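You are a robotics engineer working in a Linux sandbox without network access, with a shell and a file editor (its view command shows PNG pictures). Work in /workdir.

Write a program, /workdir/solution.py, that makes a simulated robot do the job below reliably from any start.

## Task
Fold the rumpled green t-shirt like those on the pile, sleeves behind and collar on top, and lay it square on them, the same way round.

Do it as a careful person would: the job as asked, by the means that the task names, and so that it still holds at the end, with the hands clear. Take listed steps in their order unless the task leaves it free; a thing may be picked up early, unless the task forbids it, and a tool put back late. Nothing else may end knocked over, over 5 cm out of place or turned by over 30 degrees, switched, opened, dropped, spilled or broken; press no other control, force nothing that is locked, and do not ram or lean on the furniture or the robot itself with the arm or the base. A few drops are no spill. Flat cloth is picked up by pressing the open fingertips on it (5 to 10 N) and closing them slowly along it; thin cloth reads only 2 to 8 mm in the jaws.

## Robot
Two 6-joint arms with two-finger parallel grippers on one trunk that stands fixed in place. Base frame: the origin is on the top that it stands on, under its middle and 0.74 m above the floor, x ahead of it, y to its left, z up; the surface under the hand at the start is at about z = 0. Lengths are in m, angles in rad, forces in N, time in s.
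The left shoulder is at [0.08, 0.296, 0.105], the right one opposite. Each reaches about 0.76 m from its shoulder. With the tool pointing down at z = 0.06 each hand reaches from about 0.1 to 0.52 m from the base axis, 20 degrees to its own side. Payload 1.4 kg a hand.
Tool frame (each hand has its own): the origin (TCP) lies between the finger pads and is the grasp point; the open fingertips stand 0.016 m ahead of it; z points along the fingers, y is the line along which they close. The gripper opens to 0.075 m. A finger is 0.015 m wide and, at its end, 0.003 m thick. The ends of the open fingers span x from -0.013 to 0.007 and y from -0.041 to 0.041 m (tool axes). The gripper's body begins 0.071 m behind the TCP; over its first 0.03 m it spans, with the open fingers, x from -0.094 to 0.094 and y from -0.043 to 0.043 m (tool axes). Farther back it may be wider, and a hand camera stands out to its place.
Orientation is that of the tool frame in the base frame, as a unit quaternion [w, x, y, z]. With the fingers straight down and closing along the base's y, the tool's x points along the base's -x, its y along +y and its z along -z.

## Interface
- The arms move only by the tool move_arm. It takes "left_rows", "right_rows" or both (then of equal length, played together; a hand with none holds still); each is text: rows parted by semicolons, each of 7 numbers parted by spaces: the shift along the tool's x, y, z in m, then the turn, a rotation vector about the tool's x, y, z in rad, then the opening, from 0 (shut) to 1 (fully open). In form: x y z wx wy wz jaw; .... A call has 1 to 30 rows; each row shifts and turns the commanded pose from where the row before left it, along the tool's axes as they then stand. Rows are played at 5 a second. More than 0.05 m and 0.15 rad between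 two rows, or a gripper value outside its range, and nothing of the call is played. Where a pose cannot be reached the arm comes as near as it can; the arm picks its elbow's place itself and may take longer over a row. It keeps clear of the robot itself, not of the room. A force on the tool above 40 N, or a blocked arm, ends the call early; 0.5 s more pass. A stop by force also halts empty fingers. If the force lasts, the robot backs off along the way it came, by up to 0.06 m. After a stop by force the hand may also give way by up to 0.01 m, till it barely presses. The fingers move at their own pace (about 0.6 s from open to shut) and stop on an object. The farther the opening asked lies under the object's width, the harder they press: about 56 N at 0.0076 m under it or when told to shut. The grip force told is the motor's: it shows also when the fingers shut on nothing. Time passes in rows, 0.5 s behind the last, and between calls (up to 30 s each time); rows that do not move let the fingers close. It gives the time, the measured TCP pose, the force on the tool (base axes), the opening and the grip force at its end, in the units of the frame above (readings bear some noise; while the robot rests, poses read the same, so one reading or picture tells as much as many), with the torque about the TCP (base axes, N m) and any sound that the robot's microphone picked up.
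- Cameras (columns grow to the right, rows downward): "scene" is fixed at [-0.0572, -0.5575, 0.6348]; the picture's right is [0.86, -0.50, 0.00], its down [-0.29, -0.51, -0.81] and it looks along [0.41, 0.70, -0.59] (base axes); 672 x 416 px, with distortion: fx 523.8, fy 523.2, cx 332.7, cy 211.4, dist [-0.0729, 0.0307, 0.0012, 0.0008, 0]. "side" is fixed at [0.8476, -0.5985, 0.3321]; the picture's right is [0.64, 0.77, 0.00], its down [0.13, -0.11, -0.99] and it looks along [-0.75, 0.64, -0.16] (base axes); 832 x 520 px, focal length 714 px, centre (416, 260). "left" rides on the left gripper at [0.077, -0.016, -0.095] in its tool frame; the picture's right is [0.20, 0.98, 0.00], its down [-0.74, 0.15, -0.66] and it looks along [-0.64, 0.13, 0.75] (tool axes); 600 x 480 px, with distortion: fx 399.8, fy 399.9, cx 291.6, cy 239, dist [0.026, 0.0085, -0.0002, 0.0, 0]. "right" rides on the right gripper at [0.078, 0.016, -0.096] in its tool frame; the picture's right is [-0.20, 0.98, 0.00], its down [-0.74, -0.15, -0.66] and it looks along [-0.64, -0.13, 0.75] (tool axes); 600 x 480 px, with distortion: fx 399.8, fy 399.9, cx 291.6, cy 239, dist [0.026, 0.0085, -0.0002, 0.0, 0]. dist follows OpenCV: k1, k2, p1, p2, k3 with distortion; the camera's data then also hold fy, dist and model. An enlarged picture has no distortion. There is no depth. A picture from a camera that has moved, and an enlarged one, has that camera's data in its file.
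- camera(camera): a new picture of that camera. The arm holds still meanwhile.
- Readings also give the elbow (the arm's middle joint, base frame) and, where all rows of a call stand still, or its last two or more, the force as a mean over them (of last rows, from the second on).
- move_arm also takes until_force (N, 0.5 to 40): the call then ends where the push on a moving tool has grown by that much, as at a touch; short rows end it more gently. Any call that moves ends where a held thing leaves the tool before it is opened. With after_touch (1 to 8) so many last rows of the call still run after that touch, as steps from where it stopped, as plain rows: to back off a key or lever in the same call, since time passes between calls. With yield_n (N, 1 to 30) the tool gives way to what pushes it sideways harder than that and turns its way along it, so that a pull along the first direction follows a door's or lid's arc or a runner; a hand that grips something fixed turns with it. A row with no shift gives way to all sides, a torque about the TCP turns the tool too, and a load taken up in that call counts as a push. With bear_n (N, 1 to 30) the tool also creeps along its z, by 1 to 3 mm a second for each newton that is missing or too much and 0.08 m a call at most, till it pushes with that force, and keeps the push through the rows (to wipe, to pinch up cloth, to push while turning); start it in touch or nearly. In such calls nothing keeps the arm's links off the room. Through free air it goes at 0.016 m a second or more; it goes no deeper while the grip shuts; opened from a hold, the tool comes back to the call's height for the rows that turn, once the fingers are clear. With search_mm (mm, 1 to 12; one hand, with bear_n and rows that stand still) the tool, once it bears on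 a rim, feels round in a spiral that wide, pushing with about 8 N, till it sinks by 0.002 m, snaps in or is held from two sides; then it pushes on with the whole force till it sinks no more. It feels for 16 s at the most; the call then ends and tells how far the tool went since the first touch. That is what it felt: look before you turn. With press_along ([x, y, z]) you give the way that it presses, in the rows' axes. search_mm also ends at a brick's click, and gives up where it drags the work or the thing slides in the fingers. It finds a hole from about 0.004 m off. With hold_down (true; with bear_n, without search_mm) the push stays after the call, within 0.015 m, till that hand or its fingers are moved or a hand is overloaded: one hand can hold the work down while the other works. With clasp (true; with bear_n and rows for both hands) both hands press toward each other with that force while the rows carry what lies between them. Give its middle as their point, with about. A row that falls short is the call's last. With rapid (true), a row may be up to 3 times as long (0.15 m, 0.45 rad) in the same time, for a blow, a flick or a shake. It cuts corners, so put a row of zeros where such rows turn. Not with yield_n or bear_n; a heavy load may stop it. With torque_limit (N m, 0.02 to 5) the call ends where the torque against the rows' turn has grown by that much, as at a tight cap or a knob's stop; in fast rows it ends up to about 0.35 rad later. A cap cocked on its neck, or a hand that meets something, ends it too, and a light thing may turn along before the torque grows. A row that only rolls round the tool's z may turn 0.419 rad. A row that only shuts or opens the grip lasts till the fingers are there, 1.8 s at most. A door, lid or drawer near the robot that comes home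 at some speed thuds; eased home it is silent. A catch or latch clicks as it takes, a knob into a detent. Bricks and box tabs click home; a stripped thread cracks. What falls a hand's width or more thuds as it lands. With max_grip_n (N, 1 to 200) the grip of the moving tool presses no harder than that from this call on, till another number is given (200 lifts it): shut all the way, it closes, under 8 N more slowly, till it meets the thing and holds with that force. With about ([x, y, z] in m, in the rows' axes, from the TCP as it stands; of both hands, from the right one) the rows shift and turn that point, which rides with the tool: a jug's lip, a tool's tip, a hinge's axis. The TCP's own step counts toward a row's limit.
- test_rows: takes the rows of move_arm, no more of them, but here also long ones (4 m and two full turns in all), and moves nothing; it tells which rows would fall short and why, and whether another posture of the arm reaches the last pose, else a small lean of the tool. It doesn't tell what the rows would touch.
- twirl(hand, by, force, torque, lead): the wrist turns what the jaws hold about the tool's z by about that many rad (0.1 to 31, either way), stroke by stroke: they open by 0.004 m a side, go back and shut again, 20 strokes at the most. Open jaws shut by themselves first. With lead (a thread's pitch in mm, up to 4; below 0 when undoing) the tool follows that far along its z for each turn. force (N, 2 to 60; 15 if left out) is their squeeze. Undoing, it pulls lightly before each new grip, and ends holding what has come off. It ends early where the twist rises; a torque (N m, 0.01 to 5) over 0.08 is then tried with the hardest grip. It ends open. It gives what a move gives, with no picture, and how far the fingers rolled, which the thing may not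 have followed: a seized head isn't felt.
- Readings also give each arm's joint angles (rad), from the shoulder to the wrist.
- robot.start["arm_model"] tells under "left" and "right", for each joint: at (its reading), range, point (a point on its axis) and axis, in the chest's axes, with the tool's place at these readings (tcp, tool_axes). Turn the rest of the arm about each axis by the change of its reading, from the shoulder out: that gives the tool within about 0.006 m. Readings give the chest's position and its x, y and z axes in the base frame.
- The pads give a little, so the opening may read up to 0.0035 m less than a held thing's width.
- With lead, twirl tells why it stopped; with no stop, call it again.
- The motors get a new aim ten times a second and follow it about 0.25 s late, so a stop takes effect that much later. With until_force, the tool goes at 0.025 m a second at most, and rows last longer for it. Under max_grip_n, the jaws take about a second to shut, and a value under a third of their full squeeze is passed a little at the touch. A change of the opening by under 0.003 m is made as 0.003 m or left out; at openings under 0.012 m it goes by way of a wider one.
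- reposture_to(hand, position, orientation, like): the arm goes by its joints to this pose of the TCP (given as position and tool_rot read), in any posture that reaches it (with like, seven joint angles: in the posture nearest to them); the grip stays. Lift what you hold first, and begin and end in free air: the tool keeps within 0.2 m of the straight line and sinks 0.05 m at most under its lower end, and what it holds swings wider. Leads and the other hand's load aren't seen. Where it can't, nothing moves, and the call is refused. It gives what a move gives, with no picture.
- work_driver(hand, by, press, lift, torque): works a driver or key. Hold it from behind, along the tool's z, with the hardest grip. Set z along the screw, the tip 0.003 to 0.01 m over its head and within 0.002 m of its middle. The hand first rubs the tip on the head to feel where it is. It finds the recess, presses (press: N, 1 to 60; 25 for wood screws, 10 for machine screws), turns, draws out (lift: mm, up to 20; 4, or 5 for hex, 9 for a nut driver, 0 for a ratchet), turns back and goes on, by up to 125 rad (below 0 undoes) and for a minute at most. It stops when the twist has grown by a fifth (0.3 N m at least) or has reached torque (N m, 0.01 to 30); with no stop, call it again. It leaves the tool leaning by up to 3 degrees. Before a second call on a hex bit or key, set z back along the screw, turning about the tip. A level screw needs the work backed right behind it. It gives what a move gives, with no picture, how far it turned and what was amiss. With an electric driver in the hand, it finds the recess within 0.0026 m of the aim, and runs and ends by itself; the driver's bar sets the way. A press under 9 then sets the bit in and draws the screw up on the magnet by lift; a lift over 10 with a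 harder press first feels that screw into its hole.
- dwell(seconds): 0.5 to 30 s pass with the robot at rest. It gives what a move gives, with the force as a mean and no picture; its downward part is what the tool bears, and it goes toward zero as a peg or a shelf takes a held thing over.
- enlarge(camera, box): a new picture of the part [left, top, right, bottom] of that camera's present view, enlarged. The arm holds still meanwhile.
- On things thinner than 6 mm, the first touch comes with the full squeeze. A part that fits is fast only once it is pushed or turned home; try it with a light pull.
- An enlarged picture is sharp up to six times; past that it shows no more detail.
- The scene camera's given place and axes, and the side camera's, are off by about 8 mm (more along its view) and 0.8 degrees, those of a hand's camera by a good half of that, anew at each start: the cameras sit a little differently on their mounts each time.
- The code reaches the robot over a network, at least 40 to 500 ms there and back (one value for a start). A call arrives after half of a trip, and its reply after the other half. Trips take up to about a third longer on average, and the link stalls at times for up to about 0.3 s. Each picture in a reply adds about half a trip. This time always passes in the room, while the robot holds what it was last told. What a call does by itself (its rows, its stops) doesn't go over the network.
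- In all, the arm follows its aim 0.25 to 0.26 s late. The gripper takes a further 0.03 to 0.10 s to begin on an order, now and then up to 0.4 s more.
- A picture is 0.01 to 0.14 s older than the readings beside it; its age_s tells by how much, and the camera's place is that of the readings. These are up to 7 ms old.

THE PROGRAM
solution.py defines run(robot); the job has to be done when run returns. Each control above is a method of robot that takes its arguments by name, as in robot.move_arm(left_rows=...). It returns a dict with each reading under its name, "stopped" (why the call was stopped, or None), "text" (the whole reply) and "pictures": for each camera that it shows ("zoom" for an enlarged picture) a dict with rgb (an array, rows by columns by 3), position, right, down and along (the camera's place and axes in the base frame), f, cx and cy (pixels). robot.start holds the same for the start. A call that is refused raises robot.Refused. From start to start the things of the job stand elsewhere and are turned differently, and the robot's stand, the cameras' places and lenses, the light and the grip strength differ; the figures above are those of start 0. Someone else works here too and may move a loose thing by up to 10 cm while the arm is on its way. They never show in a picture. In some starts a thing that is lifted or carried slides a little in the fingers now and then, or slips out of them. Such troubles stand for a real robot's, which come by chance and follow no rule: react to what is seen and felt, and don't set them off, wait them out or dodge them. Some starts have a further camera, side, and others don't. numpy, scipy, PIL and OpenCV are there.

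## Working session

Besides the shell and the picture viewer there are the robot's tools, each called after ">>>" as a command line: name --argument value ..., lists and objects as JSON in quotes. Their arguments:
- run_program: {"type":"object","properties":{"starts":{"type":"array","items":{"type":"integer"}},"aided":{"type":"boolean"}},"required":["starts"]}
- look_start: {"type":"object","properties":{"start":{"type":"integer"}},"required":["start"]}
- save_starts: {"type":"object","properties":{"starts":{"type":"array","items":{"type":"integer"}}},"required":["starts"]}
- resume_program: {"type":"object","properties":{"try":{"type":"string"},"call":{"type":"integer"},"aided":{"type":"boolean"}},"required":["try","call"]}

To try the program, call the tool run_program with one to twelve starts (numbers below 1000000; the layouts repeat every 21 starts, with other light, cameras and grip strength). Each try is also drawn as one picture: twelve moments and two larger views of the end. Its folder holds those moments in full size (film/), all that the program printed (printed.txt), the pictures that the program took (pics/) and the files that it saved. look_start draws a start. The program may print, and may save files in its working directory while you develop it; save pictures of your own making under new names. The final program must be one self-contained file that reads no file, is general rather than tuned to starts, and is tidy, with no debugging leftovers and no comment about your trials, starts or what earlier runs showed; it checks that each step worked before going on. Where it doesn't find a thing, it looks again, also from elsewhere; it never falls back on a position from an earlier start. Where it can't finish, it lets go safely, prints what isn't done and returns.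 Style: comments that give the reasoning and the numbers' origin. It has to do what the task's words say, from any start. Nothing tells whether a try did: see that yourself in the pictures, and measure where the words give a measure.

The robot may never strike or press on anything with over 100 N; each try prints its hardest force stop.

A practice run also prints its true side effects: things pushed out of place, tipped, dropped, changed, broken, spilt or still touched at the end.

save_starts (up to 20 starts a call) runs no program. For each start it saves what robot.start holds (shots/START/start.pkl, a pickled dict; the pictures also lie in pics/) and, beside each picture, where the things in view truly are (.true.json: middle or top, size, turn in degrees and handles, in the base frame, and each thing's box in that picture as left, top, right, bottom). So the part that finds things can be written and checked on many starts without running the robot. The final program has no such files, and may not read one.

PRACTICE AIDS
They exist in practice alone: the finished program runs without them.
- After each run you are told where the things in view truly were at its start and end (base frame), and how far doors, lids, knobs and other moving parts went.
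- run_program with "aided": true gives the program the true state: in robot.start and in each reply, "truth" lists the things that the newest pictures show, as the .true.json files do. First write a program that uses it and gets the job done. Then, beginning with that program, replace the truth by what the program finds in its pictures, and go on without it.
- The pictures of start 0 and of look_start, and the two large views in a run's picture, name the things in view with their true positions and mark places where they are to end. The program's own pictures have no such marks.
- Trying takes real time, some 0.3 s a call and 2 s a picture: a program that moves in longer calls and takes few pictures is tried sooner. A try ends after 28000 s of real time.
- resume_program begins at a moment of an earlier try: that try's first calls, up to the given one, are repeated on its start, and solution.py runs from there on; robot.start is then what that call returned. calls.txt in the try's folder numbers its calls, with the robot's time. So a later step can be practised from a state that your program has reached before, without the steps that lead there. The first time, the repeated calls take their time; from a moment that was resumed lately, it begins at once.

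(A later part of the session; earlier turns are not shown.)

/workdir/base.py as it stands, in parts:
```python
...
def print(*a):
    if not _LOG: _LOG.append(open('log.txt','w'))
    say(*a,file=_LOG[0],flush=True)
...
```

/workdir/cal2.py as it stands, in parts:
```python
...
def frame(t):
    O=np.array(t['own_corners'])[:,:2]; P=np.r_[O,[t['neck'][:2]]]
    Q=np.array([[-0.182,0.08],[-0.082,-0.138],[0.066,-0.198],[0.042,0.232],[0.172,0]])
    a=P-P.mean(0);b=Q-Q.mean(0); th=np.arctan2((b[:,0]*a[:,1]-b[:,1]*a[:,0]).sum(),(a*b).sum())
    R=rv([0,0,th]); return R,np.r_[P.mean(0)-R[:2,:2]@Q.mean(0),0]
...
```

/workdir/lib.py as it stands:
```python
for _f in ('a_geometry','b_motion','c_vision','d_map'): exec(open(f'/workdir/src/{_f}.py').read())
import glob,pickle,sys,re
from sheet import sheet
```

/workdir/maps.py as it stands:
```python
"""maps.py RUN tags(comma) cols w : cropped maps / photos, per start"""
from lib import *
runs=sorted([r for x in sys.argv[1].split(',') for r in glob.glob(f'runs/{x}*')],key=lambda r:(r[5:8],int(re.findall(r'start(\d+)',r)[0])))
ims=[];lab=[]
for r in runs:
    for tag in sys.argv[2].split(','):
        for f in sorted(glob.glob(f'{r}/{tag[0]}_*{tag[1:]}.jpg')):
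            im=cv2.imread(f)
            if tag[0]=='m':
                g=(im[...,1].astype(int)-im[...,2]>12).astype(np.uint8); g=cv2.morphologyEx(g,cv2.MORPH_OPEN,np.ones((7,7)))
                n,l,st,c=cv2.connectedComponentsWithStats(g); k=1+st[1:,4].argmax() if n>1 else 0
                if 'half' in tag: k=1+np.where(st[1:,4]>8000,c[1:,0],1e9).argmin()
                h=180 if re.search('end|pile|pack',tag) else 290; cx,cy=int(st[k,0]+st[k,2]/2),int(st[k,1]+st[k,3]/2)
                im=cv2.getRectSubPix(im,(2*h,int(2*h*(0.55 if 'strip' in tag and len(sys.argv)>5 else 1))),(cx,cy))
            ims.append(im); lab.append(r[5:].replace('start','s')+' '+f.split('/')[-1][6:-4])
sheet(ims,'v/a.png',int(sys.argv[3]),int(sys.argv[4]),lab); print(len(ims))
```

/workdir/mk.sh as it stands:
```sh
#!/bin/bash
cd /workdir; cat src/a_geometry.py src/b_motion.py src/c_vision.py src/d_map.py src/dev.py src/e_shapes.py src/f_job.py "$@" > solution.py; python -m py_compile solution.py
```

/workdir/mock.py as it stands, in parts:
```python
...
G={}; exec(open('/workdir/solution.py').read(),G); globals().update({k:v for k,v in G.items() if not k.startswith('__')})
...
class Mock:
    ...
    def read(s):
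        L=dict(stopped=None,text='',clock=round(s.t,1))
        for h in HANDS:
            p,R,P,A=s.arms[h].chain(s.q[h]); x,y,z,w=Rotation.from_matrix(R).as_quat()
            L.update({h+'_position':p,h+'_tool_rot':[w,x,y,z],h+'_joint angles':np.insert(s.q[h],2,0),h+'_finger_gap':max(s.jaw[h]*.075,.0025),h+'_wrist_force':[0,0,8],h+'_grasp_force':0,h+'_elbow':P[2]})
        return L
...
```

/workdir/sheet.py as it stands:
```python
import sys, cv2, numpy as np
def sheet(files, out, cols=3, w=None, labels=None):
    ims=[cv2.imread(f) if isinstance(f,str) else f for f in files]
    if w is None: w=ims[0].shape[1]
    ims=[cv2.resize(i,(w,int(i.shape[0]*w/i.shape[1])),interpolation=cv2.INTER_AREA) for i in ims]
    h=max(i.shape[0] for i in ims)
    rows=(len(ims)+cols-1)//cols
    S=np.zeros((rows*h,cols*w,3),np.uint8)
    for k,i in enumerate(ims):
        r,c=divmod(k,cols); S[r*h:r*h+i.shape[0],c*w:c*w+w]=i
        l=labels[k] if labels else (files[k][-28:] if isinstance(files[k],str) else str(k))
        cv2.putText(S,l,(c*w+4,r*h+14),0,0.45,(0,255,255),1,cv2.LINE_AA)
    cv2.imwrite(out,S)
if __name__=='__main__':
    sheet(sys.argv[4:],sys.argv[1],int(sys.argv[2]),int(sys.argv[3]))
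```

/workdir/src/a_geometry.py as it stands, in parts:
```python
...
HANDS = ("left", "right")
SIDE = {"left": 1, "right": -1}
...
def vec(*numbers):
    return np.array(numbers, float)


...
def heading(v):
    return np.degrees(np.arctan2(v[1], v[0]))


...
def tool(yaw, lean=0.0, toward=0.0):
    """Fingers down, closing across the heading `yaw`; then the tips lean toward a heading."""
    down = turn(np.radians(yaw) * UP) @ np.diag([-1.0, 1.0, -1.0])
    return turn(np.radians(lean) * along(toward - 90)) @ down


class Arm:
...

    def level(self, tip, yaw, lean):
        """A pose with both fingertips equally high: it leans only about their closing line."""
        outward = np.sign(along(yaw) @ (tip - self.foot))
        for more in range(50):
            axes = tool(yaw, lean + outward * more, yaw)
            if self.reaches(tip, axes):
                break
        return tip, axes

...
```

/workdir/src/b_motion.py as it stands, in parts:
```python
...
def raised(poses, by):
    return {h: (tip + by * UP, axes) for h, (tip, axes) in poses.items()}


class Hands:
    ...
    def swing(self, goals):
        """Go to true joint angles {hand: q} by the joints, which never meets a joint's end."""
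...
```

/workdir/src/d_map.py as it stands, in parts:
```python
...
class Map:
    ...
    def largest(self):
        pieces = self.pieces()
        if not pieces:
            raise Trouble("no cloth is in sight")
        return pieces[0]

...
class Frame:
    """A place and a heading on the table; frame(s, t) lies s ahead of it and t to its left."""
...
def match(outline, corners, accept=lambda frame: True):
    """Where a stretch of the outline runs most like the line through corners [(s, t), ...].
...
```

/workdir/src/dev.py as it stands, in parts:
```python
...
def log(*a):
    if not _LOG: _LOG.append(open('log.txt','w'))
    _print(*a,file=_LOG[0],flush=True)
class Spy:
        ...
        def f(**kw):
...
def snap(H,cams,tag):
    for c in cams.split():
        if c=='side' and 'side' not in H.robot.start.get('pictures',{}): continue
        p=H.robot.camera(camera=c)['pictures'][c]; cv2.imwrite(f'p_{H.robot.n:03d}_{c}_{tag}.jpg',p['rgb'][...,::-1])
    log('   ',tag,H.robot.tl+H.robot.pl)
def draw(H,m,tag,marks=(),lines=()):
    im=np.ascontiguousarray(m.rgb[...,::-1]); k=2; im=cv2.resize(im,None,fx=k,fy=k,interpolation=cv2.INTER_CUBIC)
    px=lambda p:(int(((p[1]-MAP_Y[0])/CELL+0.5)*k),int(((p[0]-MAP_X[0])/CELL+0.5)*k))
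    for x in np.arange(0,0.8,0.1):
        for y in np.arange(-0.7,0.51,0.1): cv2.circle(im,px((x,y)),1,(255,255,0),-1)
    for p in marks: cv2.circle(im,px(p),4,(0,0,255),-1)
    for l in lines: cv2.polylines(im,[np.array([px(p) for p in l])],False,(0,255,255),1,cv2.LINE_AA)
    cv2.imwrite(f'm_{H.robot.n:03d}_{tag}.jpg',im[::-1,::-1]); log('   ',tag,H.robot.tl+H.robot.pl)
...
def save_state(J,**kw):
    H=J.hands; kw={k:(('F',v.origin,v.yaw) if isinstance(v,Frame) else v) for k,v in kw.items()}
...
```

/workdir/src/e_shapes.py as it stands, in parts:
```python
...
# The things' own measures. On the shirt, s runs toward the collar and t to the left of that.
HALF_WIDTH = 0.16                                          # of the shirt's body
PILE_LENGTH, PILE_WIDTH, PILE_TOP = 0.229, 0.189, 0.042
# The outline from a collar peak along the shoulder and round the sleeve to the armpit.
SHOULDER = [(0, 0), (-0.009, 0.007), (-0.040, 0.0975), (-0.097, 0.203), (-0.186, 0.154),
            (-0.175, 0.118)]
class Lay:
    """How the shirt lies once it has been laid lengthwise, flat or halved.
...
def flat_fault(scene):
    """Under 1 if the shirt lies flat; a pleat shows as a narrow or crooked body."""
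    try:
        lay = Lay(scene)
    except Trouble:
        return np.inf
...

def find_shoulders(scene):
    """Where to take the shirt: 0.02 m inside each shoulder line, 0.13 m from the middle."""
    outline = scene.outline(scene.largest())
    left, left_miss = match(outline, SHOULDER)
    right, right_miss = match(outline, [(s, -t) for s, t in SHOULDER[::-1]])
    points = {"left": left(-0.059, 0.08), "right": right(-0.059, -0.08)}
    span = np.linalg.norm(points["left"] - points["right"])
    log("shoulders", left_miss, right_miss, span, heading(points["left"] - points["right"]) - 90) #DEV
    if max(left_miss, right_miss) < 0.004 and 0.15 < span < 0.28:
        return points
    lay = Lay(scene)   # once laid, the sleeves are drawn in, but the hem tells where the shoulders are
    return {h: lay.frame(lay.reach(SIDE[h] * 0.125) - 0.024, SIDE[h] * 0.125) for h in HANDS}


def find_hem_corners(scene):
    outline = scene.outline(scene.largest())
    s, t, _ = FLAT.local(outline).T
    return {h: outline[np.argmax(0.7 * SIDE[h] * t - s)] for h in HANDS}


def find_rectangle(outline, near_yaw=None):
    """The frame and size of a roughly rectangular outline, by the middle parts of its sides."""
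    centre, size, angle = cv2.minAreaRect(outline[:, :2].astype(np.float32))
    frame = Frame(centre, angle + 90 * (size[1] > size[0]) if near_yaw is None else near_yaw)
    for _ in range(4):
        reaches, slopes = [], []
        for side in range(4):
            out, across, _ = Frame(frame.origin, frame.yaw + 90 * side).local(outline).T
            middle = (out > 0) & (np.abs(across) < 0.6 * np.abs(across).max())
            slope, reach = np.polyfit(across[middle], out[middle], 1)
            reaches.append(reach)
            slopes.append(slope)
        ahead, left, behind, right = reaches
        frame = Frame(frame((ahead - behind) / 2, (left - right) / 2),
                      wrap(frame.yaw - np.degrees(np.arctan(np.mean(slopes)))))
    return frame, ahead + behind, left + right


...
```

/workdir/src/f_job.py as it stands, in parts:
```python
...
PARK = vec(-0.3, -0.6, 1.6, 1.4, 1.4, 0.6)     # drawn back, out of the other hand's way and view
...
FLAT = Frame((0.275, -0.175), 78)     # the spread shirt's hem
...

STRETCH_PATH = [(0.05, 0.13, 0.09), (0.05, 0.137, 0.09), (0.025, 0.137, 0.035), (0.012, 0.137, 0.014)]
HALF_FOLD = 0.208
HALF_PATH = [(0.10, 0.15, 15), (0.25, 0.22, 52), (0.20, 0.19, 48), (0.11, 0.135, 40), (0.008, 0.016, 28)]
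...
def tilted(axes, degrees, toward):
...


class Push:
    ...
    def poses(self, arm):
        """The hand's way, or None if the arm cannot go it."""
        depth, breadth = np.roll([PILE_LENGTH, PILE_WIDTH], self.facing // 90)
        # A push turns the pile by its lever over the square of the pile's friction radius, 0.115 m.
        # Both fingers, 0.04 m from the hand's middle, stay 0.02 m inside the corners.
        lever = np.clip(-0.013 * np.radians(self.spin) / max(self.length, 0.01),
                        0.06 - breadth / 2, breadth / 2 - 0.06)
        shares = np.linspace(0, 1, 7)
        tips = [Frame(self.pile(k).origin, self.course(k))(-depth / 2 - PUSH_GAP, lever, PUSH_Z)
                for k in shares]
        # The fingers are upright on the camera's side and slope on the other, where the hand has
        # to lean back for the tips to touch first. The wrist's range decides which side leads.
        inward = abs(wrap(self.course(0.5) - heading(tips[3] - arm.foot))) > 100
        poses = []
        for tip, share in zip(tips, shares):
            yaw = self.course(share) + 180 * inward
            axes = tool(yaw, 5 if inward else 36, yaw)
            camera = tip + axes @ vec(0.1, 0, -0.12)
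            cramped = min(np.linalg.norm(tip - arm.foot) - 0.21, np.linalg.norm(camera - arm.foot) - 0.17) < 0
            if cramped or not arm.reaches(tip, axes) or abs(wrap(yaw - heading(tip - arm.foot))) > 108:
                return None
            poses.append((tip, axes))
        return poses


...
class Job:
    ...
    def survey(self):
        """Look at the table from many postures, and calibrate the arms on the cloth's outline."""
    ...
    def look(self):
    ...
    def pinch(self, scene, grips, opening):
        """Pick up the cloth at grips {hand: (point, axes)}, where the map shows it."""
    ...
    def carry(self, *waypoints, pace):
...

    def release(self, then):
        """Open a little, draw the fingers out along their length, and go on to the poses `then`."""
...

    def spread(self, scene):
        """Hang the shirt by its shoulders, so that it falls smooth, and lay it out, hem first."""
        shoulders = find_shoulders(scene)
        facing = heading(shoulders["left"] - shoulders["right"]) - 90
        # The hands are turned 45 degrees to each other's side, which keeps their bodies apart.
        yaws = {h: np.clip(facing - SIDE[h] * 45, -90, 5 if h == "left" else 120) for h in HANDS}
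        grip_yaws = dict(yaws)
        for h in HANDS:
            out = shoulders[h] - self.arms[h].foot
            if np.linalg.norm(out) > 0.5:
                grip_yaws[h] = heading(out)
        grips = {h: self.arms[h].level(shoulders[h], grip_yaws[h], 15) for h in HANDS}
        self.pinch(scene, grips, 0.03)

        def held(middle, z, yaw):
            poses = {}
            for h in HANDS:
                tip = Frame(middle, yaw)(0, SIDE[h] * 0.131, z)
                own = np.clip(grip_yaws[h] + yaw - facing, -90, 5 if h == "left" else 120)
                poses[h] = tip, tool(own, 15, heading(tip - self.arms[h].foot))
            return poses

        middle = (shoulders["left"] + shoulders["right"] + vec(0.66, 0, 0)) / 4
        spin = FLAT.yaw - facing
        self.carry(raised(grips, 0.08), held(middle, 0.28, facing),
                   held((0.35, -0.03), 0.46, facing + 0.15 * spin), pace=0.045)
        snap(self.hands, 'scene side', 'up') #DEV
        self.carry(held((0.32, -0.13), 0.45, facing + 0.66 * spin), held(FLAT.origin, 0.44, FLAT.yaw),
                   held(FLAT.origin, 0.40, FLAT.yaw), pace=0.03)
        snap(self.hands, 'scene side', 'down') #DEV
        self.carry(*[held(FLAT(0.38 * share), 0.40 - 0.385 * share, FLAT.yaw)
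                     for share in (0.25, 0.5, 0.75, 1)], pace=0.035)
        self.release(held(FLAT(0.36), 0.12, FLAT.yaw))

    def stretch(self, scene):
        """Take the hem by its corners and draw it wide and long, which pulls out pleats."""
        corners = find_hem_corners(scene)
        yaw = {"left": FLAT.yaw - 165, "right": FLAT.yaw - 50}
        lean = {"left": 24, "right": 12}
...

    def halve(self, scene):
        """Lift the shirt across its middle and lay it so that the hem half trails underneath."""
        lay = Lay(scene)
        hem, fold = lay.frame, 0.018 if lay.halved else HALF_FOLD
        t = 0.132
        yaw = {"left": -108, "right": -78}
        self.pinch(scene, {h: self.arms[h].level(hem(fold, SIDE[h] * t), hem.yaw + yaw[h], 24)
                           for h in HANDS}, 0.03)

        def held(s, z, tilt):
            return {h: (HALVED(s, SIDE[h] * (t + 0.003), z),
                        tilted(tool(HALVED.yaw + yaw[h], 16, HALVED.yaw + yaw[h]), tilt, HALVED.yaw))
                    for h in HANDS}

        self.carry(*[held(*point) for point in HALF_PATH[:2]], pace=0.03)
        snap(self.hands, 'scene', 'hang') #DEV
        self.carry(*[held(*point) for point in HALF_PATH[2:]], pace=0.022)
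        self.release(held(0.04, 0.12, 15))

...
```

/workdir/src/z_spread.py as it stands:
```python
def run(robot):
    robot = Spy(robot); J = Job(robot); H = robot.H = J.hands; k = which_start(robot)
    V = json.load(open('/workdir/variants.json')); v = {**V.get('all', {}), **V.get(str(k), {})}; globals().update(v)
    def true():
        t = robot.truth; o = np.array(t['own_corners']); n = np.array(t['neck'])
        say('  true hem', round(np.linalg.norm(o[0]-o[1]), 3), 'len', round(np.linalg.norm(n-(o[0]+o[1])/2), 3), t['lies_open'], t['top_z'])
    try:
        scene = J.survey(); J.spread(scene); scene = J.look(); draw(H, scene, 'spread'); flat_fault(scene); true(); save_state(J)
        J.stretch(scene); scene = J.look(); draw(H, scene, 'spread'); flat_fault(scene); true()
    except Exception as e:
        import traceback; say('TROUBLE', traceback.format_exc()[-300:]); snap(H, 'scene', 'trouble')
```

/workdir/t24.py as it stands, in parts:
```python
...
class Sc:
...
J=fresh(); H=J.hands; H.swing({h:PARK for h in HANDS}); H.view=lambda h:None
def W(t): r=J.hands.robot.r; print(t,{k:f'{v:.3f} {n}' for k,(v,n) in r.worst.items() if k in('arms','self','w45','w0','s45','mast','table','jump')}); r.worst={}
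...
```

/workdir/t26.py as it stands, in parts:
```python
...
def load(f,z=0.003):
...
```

```bash
cd /workdir && python maps.py 037 mspread 6 280; cp v/a.png v/b.png; python maps.py 037 pscene_down,pside_down 5 360; tail -8 runs/037_start10/log.txt | cut -c1-330; tail -22 runs/037_start9/log.txt | cut -c1-200 | head -14
```

```text
14
14
[40] 7s t=76.0 n=4 {'bear_n': 8}  | r [394 -85   4] F[0 1 8] g30.3/0
   pinch miss {'left': array([ 1., -1.,  4.]), 'right': array([1., 0., 4.])}
[41] 19s t=78.8 n=1 {'max_grip_n': 25}  | l [432 123   4] F[ 0 -1  6] g1.9/28 | r [397 -83   4] F[-1 -1  6] g1.5/30
[42] 5s t=79.8 n=1   | l [423 127  16] F[ 0  1 -3] g1.9/28 | r [391 -89  15] F[ 2  3 -3] g1.5/30
[43] 18s t=83.5 n=15   | l [346  99 462] F[-1  2 -5] g1.9/28 | r [ 360 -159  464] F[1 1 2] g1.4/29
    up c [[359, 144, 327], [287, 136, 88], [351, -222, 370], [382, -208, 349]] own [[287, 136, 88], [293, -163, 82], [353, -223, 382], [320, 145, 353]] neck [386, -26, 410] open 0.19 top 0.471 mid [341, -25, 293] pile [298, -417, -89.0]
[46] 41s t=88.4 n=20  stopped in row 18 (left hand): the force on the tool passed its limit at 40 N (the reading | l [206 -73 451] F[ 0  0 -1] g1.9/28 | r [ 414 -211  445] F[-1 -2 -5] g1.4/28
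    trouble c [[197, -26, 314], [147, -63, 82], [457, -272, 372], [459, -245, 342]] own [[153, -53, 80], [390, -246, 70], [459, -267, 384], [157, -47, 344]] neck [313, -118, 379] open 0.17 top 0.447 mid [294, -143, 283] pile [298, -417, -89.0]
[66] 3s t=127.1 n=3   | l [ 157 -101   20] F[0 1 1] g42.7/0 | r [ 368 -140   19] F[-1  0  0] g43.0/0
[67] 5s t=128.7 n=4 {'bear_n': 8}  | l [ 157 -102    9] F[0 0 3] g29.8/0
[68] 5s t=130.2 n=4 {'bear_n': 8}  | l [ 158 -108    9] F[0 1 6] g29.8/0
[69] 3s t=131.2 n=1   | l [157 -99  18] F[ 1 -2  0] g29.8/0
[70] 3s t=132.2 n=1   | l [153 -88  16] F[ 1  0 -2] g29.8/0
[71] 6s t=133.8 n=4 {'bear_n': 8}  | l [154 -93  13] F[ 0 -1  1] g29.8/0
[72] 6s t=135.3 n=4 {'bear_n': 8}  | l [154 -96   8] F[0 0 4] g29.8/0
[73] 7s t=136.9 n=4 {'bear_n': 8}  | l [ 157 -102    8] F[1 0 8] g29.8/0
[74] 8s t=138.4 n=4 {'bear_n': 8}  | r [ 369 -140    7] F[0 0 1] g30.0/0
[75] 8s t=140.0 n=4 {'bear_n': 8}  | r [ 369 -140    5] F[0 0 8] g30.0/0
[76] 11s t=141.6 n=4 {'bear_n': 8}  | r [ 369 -140    5] F[1 0 9] g30.0/0
   pinch miss {'left': array([ 0., -2.,  8.]), 'right': array([2., 2., 5.])}
[77] 17s t=144.3 n=1 {'max_grip_n': 25}  | l [ 158 -105    8] F[0 3 6] g2.6/24 | r [ 371 -141    4] F[-2  0  8] g2.4/31
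[78] 6s t=145.3 n=1   | l [158 -95  23] F[ 2 -3  0] g2.6/24 | r [ 361 -145   17] F[ 0  0 -2] g2.4/30
```

View /workdir/v/b.png

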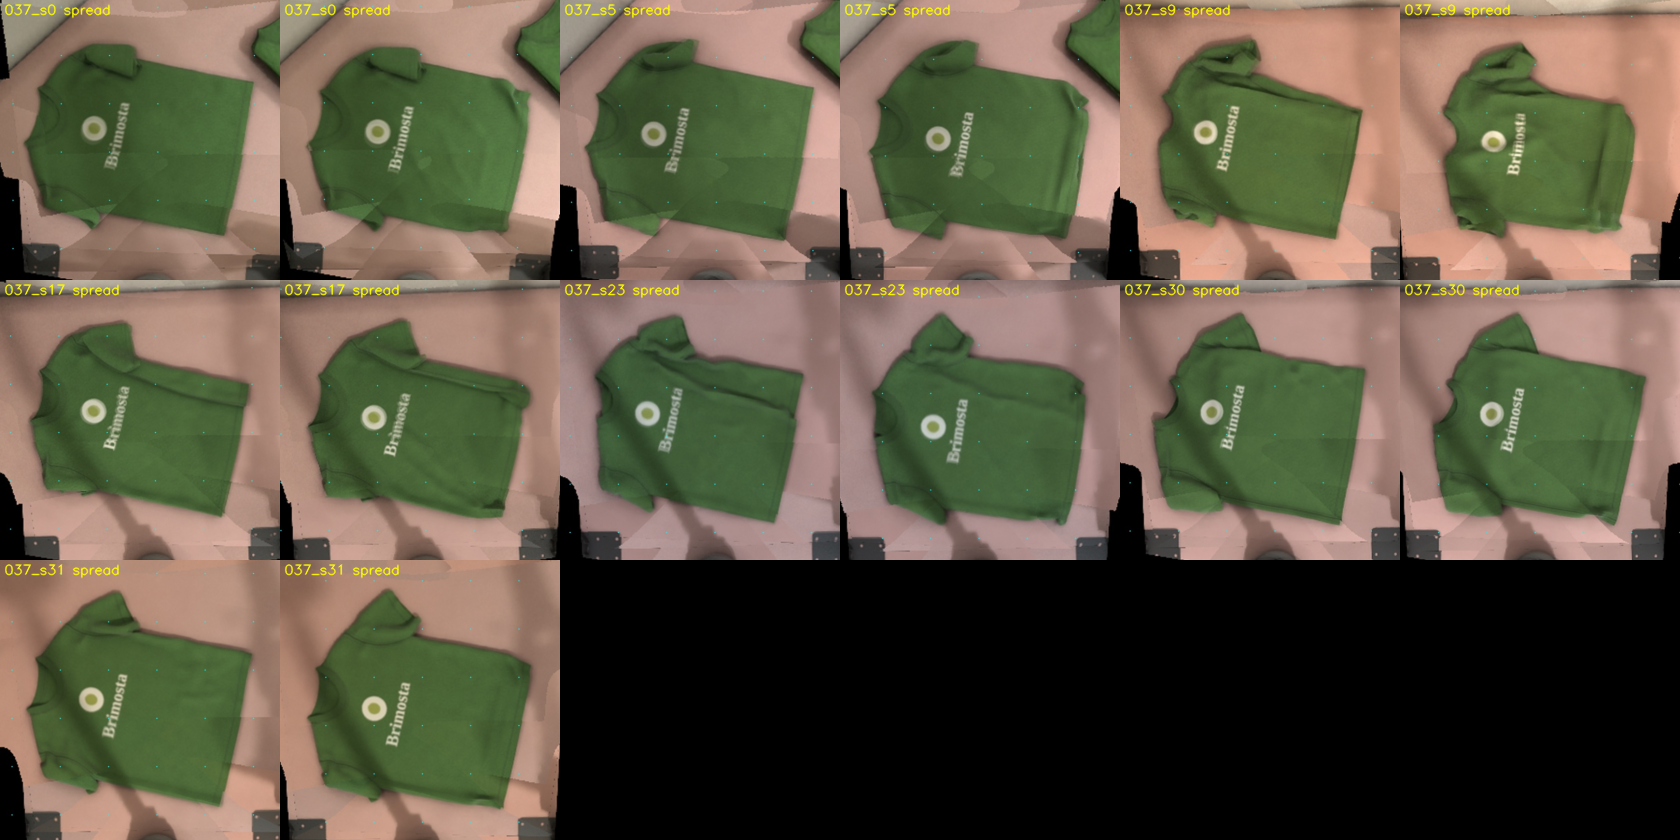

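View /workdir/v/a.png

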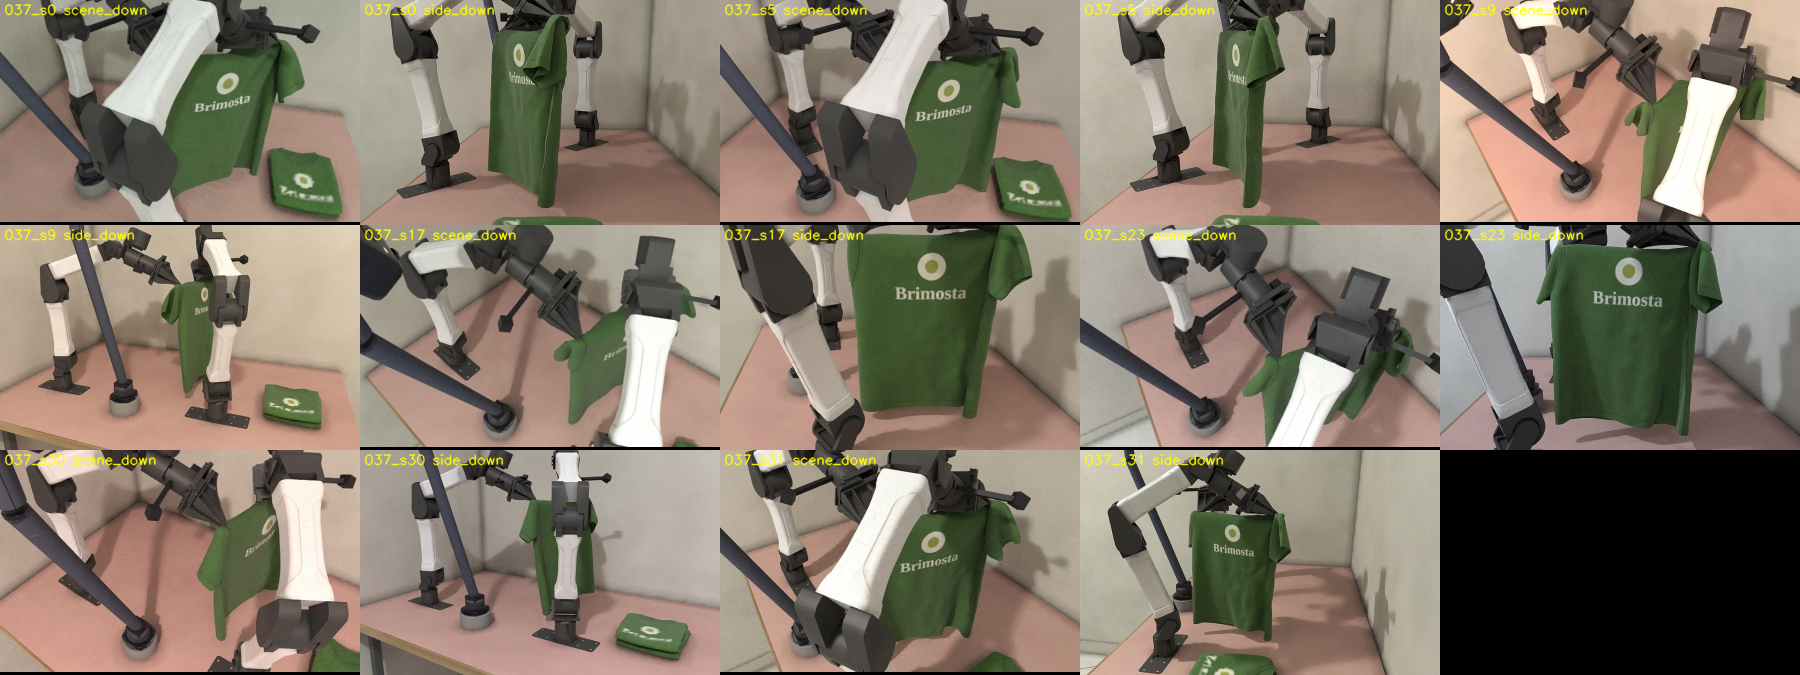

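```bash
cd /workdir && python t24.py | grep spread | cut -c1-230; python - <<'E'
from lib import *
fs=sorted(glob.glob('runs/037_start10/film/*'))[-2:]+glob.glob('runs/037_start10/p_*trouble.jpg')
sheet([cv2.imread(f) for f in fs],'v/a.png',3,600,[f[9:] for f in fs])
E
tail -5 runs/037_start10/calls.txt | cut -c1-200; grep -h "force stop\|stopped in" runs/03*/log.txt | cut -c1-260
```

```text
spread 10 {'jump': '-0.175 r', 'arms': '0.055 w2/w2', 'w45': '0.060 lbody', 's45': '0.045 lelbow', 'w0': '0.079 rbody', 'table': '0.033 rfinger', 'mast': '-0.009 lcam', 'self': '-0.011 l'}
spread -32 {'jump': '-0.175 r', 'arms': '0.055 w2/w2', 'w45': '0.035 lbody', 's45': '0.045 lelbow', 'w0': '0.040 lw2', 'table': '0.033 rfinger', 'mast': '-0.009 lcam', 'self': '-0.011 l'}
spread -22 {'jump': '-0.182 r', 'arms': '0.055 w2/w2', 'w45': '0.055 lbody', 's45': '0.045 lelbow', 'w0': '0.079 rbody', 'table': '0.033 rfinger', 'mast': '-0.009 lcam', 'self': '-0.011 l'}
spread 35 {'jump': '-0.192 l', 'arms': '0.055 w2/w2', 'w45': '0.087 lbody', 's45': '0.045 lelbow', 'w0': '0.079 rbody', 'table': '0.033 rfinger', 'mast': '-0.009 lcam', 'self': '-0.034 l'}
spread 45 {'jump': '-0.175 r', 'arms': '0.055 w2/w2', 'w45': '0.093 rfinger', 's45': '0.045 lelbow', 'w0': '0.079 rbody', 'table': '0.033 rfinger', 'mast': '-0.009 lcam', 'self': '-0.011 l'}
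spread -13 {'jump': '-0.175 r', 'arms': '0.055 w2/w2', 'w45': '0.025 lbody', 's45': '0.045 lelbow', 'w0': '0.063 lw2', 'table': '0.033 rfinger', 'mast': '-0.009 lcam', 'self': '-0.011 l'}
spread 78 {'jump': '-0.192 l', 'arms': '0.096 w2/w1', 'w45': '0.070 rbody', 's45': '0.045 lelbow', 'w0': '0.062 rbody', 'table': '0.011 rbody', 'mast': '-0.009 lcam', 'self': '-0.011 l'}
43 83.5 s move_arm
44 83.8 s camera
45 84.1 s camera
46 88.4 s move_arm
47 88.6 s camera
[148] 23s t=290.5 n=21  stopped in row 9 (right hand): the force on the tool passed its limit at 40 N (the reading | r [ 319 -149   10] F[0 0 0] g74.9/0
[46] 41s t=88.4 n=20  stopped in row 18 (left hand): the force on the tool passed its limit at 40 N (the reading | l [206 -73 451] F[ 0  0 -1] g1.9/28 | r [ 414 -211  445] F[-1 -2 -5] g1.4/28Traceback (most recent call last):
  File "/workdir/t24.py", line 20, in <module>
    inspect(J,BENCH); J.pat(BENCH); inspect(J,BENCH); W('insp')
    ^^^^^^^
NameError: name 'inspect' is not defined. Did you forget to import 'inspect'?
```

View /workdir/v/a.png

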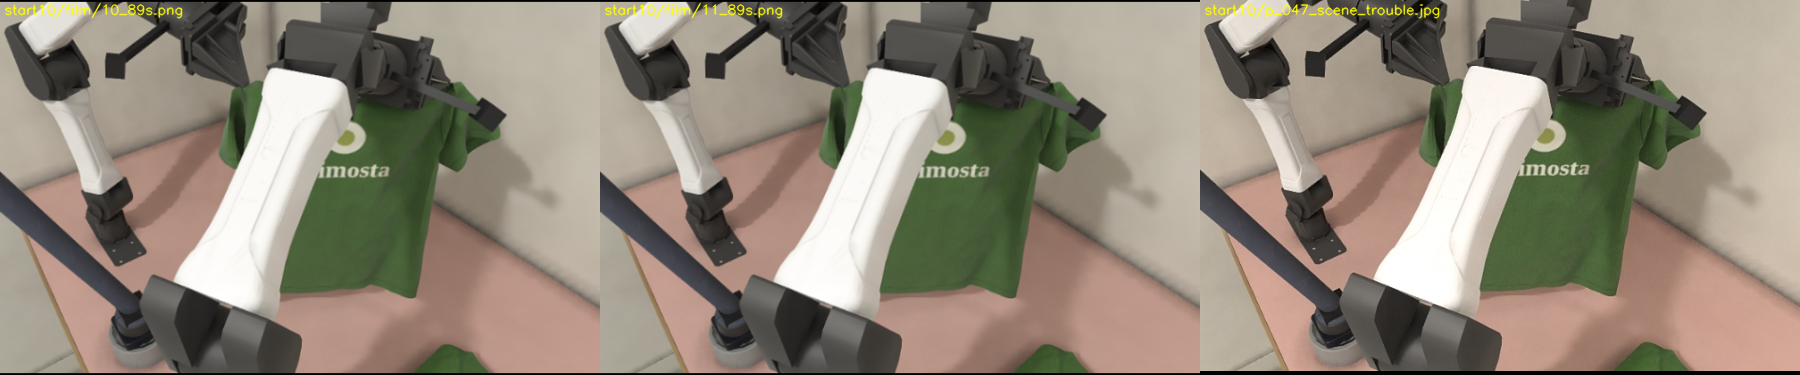

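```bash
cd /workdir && python - <<'E'
p='src/e_shapes.py'; s=open(p).read()
a=s.index("def find_hem_corners"); b=s.index("def find_rectangle"); s=s[:a]+s[b:]
a=s.index("def find_shoulders"); b=s.index("def find_rectangle")
s=s[:a]+'''def find_shoulders(scene):
    """Where to take the shirt: the points GRIP_S, GRIP_T on its two shoulders."""
    outline = scene.outline(scene.largest())
    points, misses = {}, []
    for h in HANDS:
        peak, miss = match(outline, [(s, SIDE[h] * t) for s, t in SHOULDER[::SIDE[h]]])
        points[h] = peak(GRIP_S - LENGTH, GRIP_T[h] - SIDE[h] * PEAK_T)
        misses.append(miss)
    span = np.linalg.norm(points["left"] - points["right"])
    log("shoulders", misses, span, heading(points["left"] - points["right"]) - 90) #DEV
    if max(misses) < 0.004 and 0.16 < span < 0.31:
        return points
    lay = Lay(scene)   # once laid, the sleeves are drawn in, but the hem tells where the shoulders are
    return {h: lay.frame(min(GRIP_S, lay.reach(GRIP_T[h]) - 0.02), GRIP_T[h]) for h in HANDS}


'''+s[b:]
s=s.replace('''HALF_WIDTH = 0.16                                          # of the shirt's body
''','''HALF_WIDTH = 0.16                                          # of the shirt's body
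LENGTH, PEAK_T = 0.432, 0.052                              # s and t of the collar's two peaks
GRIP_S, GRIP_T = 0.368, {"left": 0.132, "right": -0.153}
''')
open(p,'w').write(s)
p='src/f_job.py'; s=open(p).read()
a=s.index("    def spread(self"); b=s.index("    def halve(self")
s=s[:a]+'''    def spread(self, scene):
        """Hang the shirt by its shoulders, so that it falls smooth, and lay it out, hem first."""
        shoulders = find_shoulders(scene)
        facing = heading(shoulders["left"] - shoulders["right"]) - 90
        yaws = {}
        for h in HANDS:
            # The hands are turned 45 degrees to each other's side, which keeps their bodies apart.
            # Far out they have to lean, and so to face along their arms.
            out = shoulders[h] - self.arms[h].foot
            yaws[h] = np.clip(facing - SIDE[h] * 45, -90, 5 if h == "left" else 120)
            if np.linalg.norm(out) > 0.5:
                yaws[h] = heading(out)
        grips = {h: self.arms[h].level(shoulders[h], yaws[h], 15) for h in HANDS}
        self.pinch(scene, grips, SHOULDER_OPENING)

        def held(middle, z, yaw, left_most=5, tilt=0):
            poses = {}
            for h in HANDS:
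                tip = Frame(middle, yaw)(0, GRIP_T[h] + SIDE[h] * TAUT, z)
                own = np.clip(yaws[h] + yaw - facing, -90, left_most if h == "left" else 120)
                axes = tool(own, 15, heading(tip - self.arms[h].foot))
                poses[h] = tip, tilted(axes, tilt * (h == "right"), yaw)
            return poses

        middle = (shoulders["left"] + shoulders["right"] + vec(0.66, 0, 0)) / 4
        spin = FLAT.yaw - facing
        self.carry(raised(grips, 0.08), held(middle, 0.28, facing),
                   held((0.35, -0.03), 0.45, facing + 0.15 * spin, LEFT_YAW), pace=0.045)
        self.carry(held((0.32, -0.13), 0.44, facing + 0.66 * spin, LEFT_YAW),
                   held(FLAT.origin, 0.425, FLAT.yaw, LEFT_YAW, TILT), pace=0.03)
        snap(self.hands, 'side', 'down') #DEV
        reach = GRIP_S + 0.008
        self.carry(*[held(FLAT(reach * share), 0.39 - 0.375 * share, FLAT.yaw,
                          np.interp(share, [0.25, 1], [LEFT_YAW, 33]), TILT * (1 - share))
                     for share in (0, 0.25, 0.5, 0.75, 1)], pace=0.035)
        self.release(held(FLAT(reach - 0.02), 0.12, FLAT.yaw, 33))

'''+s[b:]
s=s.replace("STRETCH_PATH = [(0.05, 0.13, 0.09), (0.05, 0.137, 0.09), (0.025, 0.137, 0.035), (0.012, 0.137, 0.014)]\n","LEFT_YAW, TILT, TAUT, SHOULDER_OPENING = -40, 0, 0.0, 0.03\n")
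open(p,'w').write(s)
s=open('src/z_spread.py').read()
s=s.replace("scene = J.survey(); J.spread(scene)","scene = J.survey(); save_state(J); J.spread(scene)").replace("true(); save_state(J)\n        J.stretch(scene); scene = J.look(); draw(H, scene, 'spread'); flat_fault(scene); true()","true()")
open('src/z_spread.py','w').write(s)
E
./mk.sh src/z_spread.py; cat > t29.py <<'E'
exec(open('/workdir/t24.py').read().split("if __name__")[0])
J.hands.robot.r.quiet=True; W('')
for ly,tl in ((-20,0),(-40,0),(-55,0),(-40,30)):
  G['LEFT_YAW']=ly; G['TILT']=tl; print(ly,tl)
  for a,c in ((-32,(0.41,-0.05)),(-22,(.35,-.125)),(35,(.325,.145)),(45,(.305,.04)),(78,FLAT(0.368)[:2])):
    F=Frame(c,a); G['find_shoulders']=lambda s:{h:F(0,GRIP_T[h]) for h in HANDS}; H.swing({h:PARK for h in HANDS}); J.spread(Sc()); J.look(); w=J.hands.robot.r.worst
    print('  ',a,*[f'{k} {w[k][0]:.3f} {w[k][1]}' for k in ('jump','ik','arms','mast','self','w45' if a>0 else 'w0')]); J.hands.robot.r.worst={}
E
python t29.py | tail -24
```

```text
-20 0
   -32 jump -0.175 r ik -0.000 l arms 0.070 w2/w1 mast -0.009 lcam self 0.023 l w0 0.039 lw2
   -22 jump -0.177 r ik -0.000 l arms 0.070 w2/w1 mast -0.009 lcam self 0.014 r w0 0.062 rbody
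   35 jump -0.194 l ik -0.000 l arms 0.070 w2/w1 mast -0.009 lcam self -0.036 l w45 0.086 rfinger
   45 jump -0.178 l ik -0.000 l arms 0.070 w2/w1 mast -0.009 lcam self 0.023 l w45 0.086 rfinger
   78 jump -0.194 l ik -0.000 r arms 0.108 w2/w1 mast -0.009 lcam self -0.010 l w45 0.067 rbody
-40 0
   -32 jump -0.175 r ik -0.000 l arms 0.066 w2/w1 mast 0.009 lcam self 0.023 l w0 0.039 lw2
   -22 jump -0.177 r ik -0.000 l arms 0.066 w2/w1 mast 0.009 lcam self 0.014 r w0 0.062 rbody
   35 jump -0.194 l ik -0.000 l arms 0.066 w2/w1 mast 0.009 lcam self -0.036 l w45 0.086 rfinger
   45 jump -0.178 l ik -0.000 l arms 0.066 w2/w1 mast 0.009 lcam self 0.023 l w45 0.086 rfinger
   78 jump -0.194 l ik -0.000 r arms 0.106 w2/w1 mast 0.009 lcam self -0.010 l w45 0.067 rbody
-55 0
   -32 jump -0.176 l ik -0.000 l arms 0.064 w2/w1 mast 0.031 lcam self 0.023 l w0 0.039 lw2
   -22 jump -0.177 r ik -0.000 l arms 0.064 w2/w1 mast 0.031 lcam self 0.014 r w0 0.062 rbody
   35 jump -0.194 l ik -0.000 l arms 0.064 w2/w1 mast 0.031 lcam self -0.036 l w45 0.086 rfinger
   45 jump -0.178 l ik -0.000 l arms 0.064 w2/w1 mast 0.031 lcam self 0.023 l w45 0.086 rfinger
   78 jump -0.194 l ik -0.000 r arms 0.104 w2/fore mast 0.031 lcam self -0.010 l w45 0.067 rbody
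-40 30
   -32 jump -0.175 r ik -0.000 l arms 0.090 w2/w1 mast 0.009 lcam self 0.023 l w0 0.039 lw2
   -22 jump -0.177 r ik -0.000 l arms 0.090 w2/w1 mast 0.009 lcam self 0.014 r w0 0.062 rbody
   35 jump -0.196 r ik -0.000 l arms 0.090 w2/w1 mast 0.009 lcam self -0.036 l w45 0.086 rfinger
   45 jump -0.195 r ik -0.000 l arms 0.090 w2/w1 mast 0.009 lcam self 0.023 l w45 0.086 rfinger
   78 jump -0.194 l ik -0.000 r arms 0.123 w2/w1 mast 0.009 lcam self -0.010 l w45 0.067 rbody
```

```bash
cd /workdir && python - <<'E'
p='src/a_geometry.py'; s=open(p).read()
s=s.replace('''    def level(self, tip''','''    def cramped(self, tip, axes):
        """Whether the camera, which stands 0.1 m out from the hand, comes near the arm's foot."""
        return np.linalg.norm((tip + axes @ vec(0.1, 0, -0.12) - self.foot)[:2]) < 0.135

    def level(self, tip''')
open(p,'w').write(s)
p='src/f_job.py'; s=open(p).read()
a=s.index("        yaws = {}\n        for h in HANDS:\n            # The hands are turned 45"); b=s.index("        self.pinch(scene, grips, SHOULDER_OPENING)")
s=s[:a]+'''        yaws, grips = {}, {}
        for h, arm in self.arms.items():
            # The hands are turned 45 degrees to each other's side, which keeps their bodies apart.
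            # Far out they have to face along their arms, and close in they turn the camera aside.
            out = shoulders[h] - arm.foot
            usual = np.clip(facing - SIDE[h] * 45, -90, 33 if h == "left" else 120)
            for aside in (0, 15, -15, 30, -30, 45, -45, 60):
                yaws[h] = heading(out) if np.linalg.norm(out) > 0.5 else usual + aside
                grips[h] = arm.level(shoulders[h], yaws[h], 15)
                if not arm.cramped(*grips[h]):
                    break
'''+s[b:]
s=s.replace('''            camera = tip + axes @ vec(0.1, 0, -0.12)
            cramped = min(np.linalg.norm(tip - arm.foot) - 0.21, np.linalg.norm(camera - arm.foot) - 0.17) < 0
''','''            cramped = np.linalg.norm(tip - arm.foot) < 0.21 or arm.cramped(tip, axes)
''')
s=s.replace("SHOULDER_OPENING = -40,","SHOULDER_OPENING = -58,").replace("held(middle, 0.28, facing),","held(middle, 0.28, facing, 33),")
open(p,'w').write(s)
E
./mk.sh src/z_spread.py; cat > t29.py <<'E'
exec(open('/workdir/t24.py').read().split("if __name__")[0])
J.hands.robot.r.quiet=True; W('')
for k in list(range(21))+[-1]:
    if k>=0:
        T=json.load(open(glob.glob(f'/workdir/shots/{k}/pics/000_scene.true.json')[0])); T=T['things'] if isinstance(T,dict) else T
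        t=[x for x in T if x['name']=='green t-shirt'][0]; o=np.array(t['own_corners']); a=heading(o[3]-o[2])-90
        F=Frame(Frame(t['neck'],a)(-0.05),a); fam=[x for x in T if x['name'].startswith('folded')]; fam=fam[0]['yaw']>-60 if fam else None
    else: F=Frame(FLAT(.368),78); fam=True
    G['find_shoulders']=lambda s:{h:F(0,GRIP_T[h]) for h in HANDS}; H.swing({h:PARK for h in HANDS}); J.spread(Sc()); J.look(); w=J.hands.robot.r.worst
    print(k,F.origin[:2].round(2),round(F.yaw),fam,*[f'{k} {w[k][0]:.3f} {w[k][1]}' for k in ('jump','arms','mast','self','w45','w0') if w[k][0]<dict(jump=-.25,mast=.03).get(k,.04)]); J.hands.robot.r.worst={}
E
python t29.py | tail -22
```

```text
0 [0.36 0.08] 31 True self 0.023 l
1 [0.34 0.12] 37 True self 0.023 l
2 [ 0.4  -0.12] -27 False self 0.023 l
3 [ 0.38 -0.09] -29 False self 0.023 l
4 [0.36 0.05] 16 True self 0.023 l
5 [0.33 0.06] 40 True self 0.023 l
6 [0.4  0.07] 29 True self 0.023 l
7 [0.36 0.05] 15 True self 0.023 l
8 [0.34 0.04] 45 True self 0.023 l
9 [ 0.33 -0.14] -21 False self 0.023 l
10 [ 0.41 -0.01] -12 False self 0.023 l w45 0.036 lbody
11 [ 0.37 -0.02] 40 True self 0.023 l
12 [0.31 0.03] 47 True self 0.023 l
13 [0.33 0.  ] 37 True self 0.023 l
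14 [0.35 0.08] 16 True self 0.023 l
15 [0.37 0.07] 31 True self 0.023 l
16 [ 0.38 -0.07] -30 False self 0.023 l
17 [ 0.4  -0.19] -3 False self 0.023 l
18 [0.32 0.  ] 32 True self 0.023 l
19 [0.42 0.02] -4 False self 0.023 l w45 0.033 lbody
20 [0.34 0.09] 31 True self 0.023 l
-1 [0.35 0.18] 78 True self 0.023 l
```

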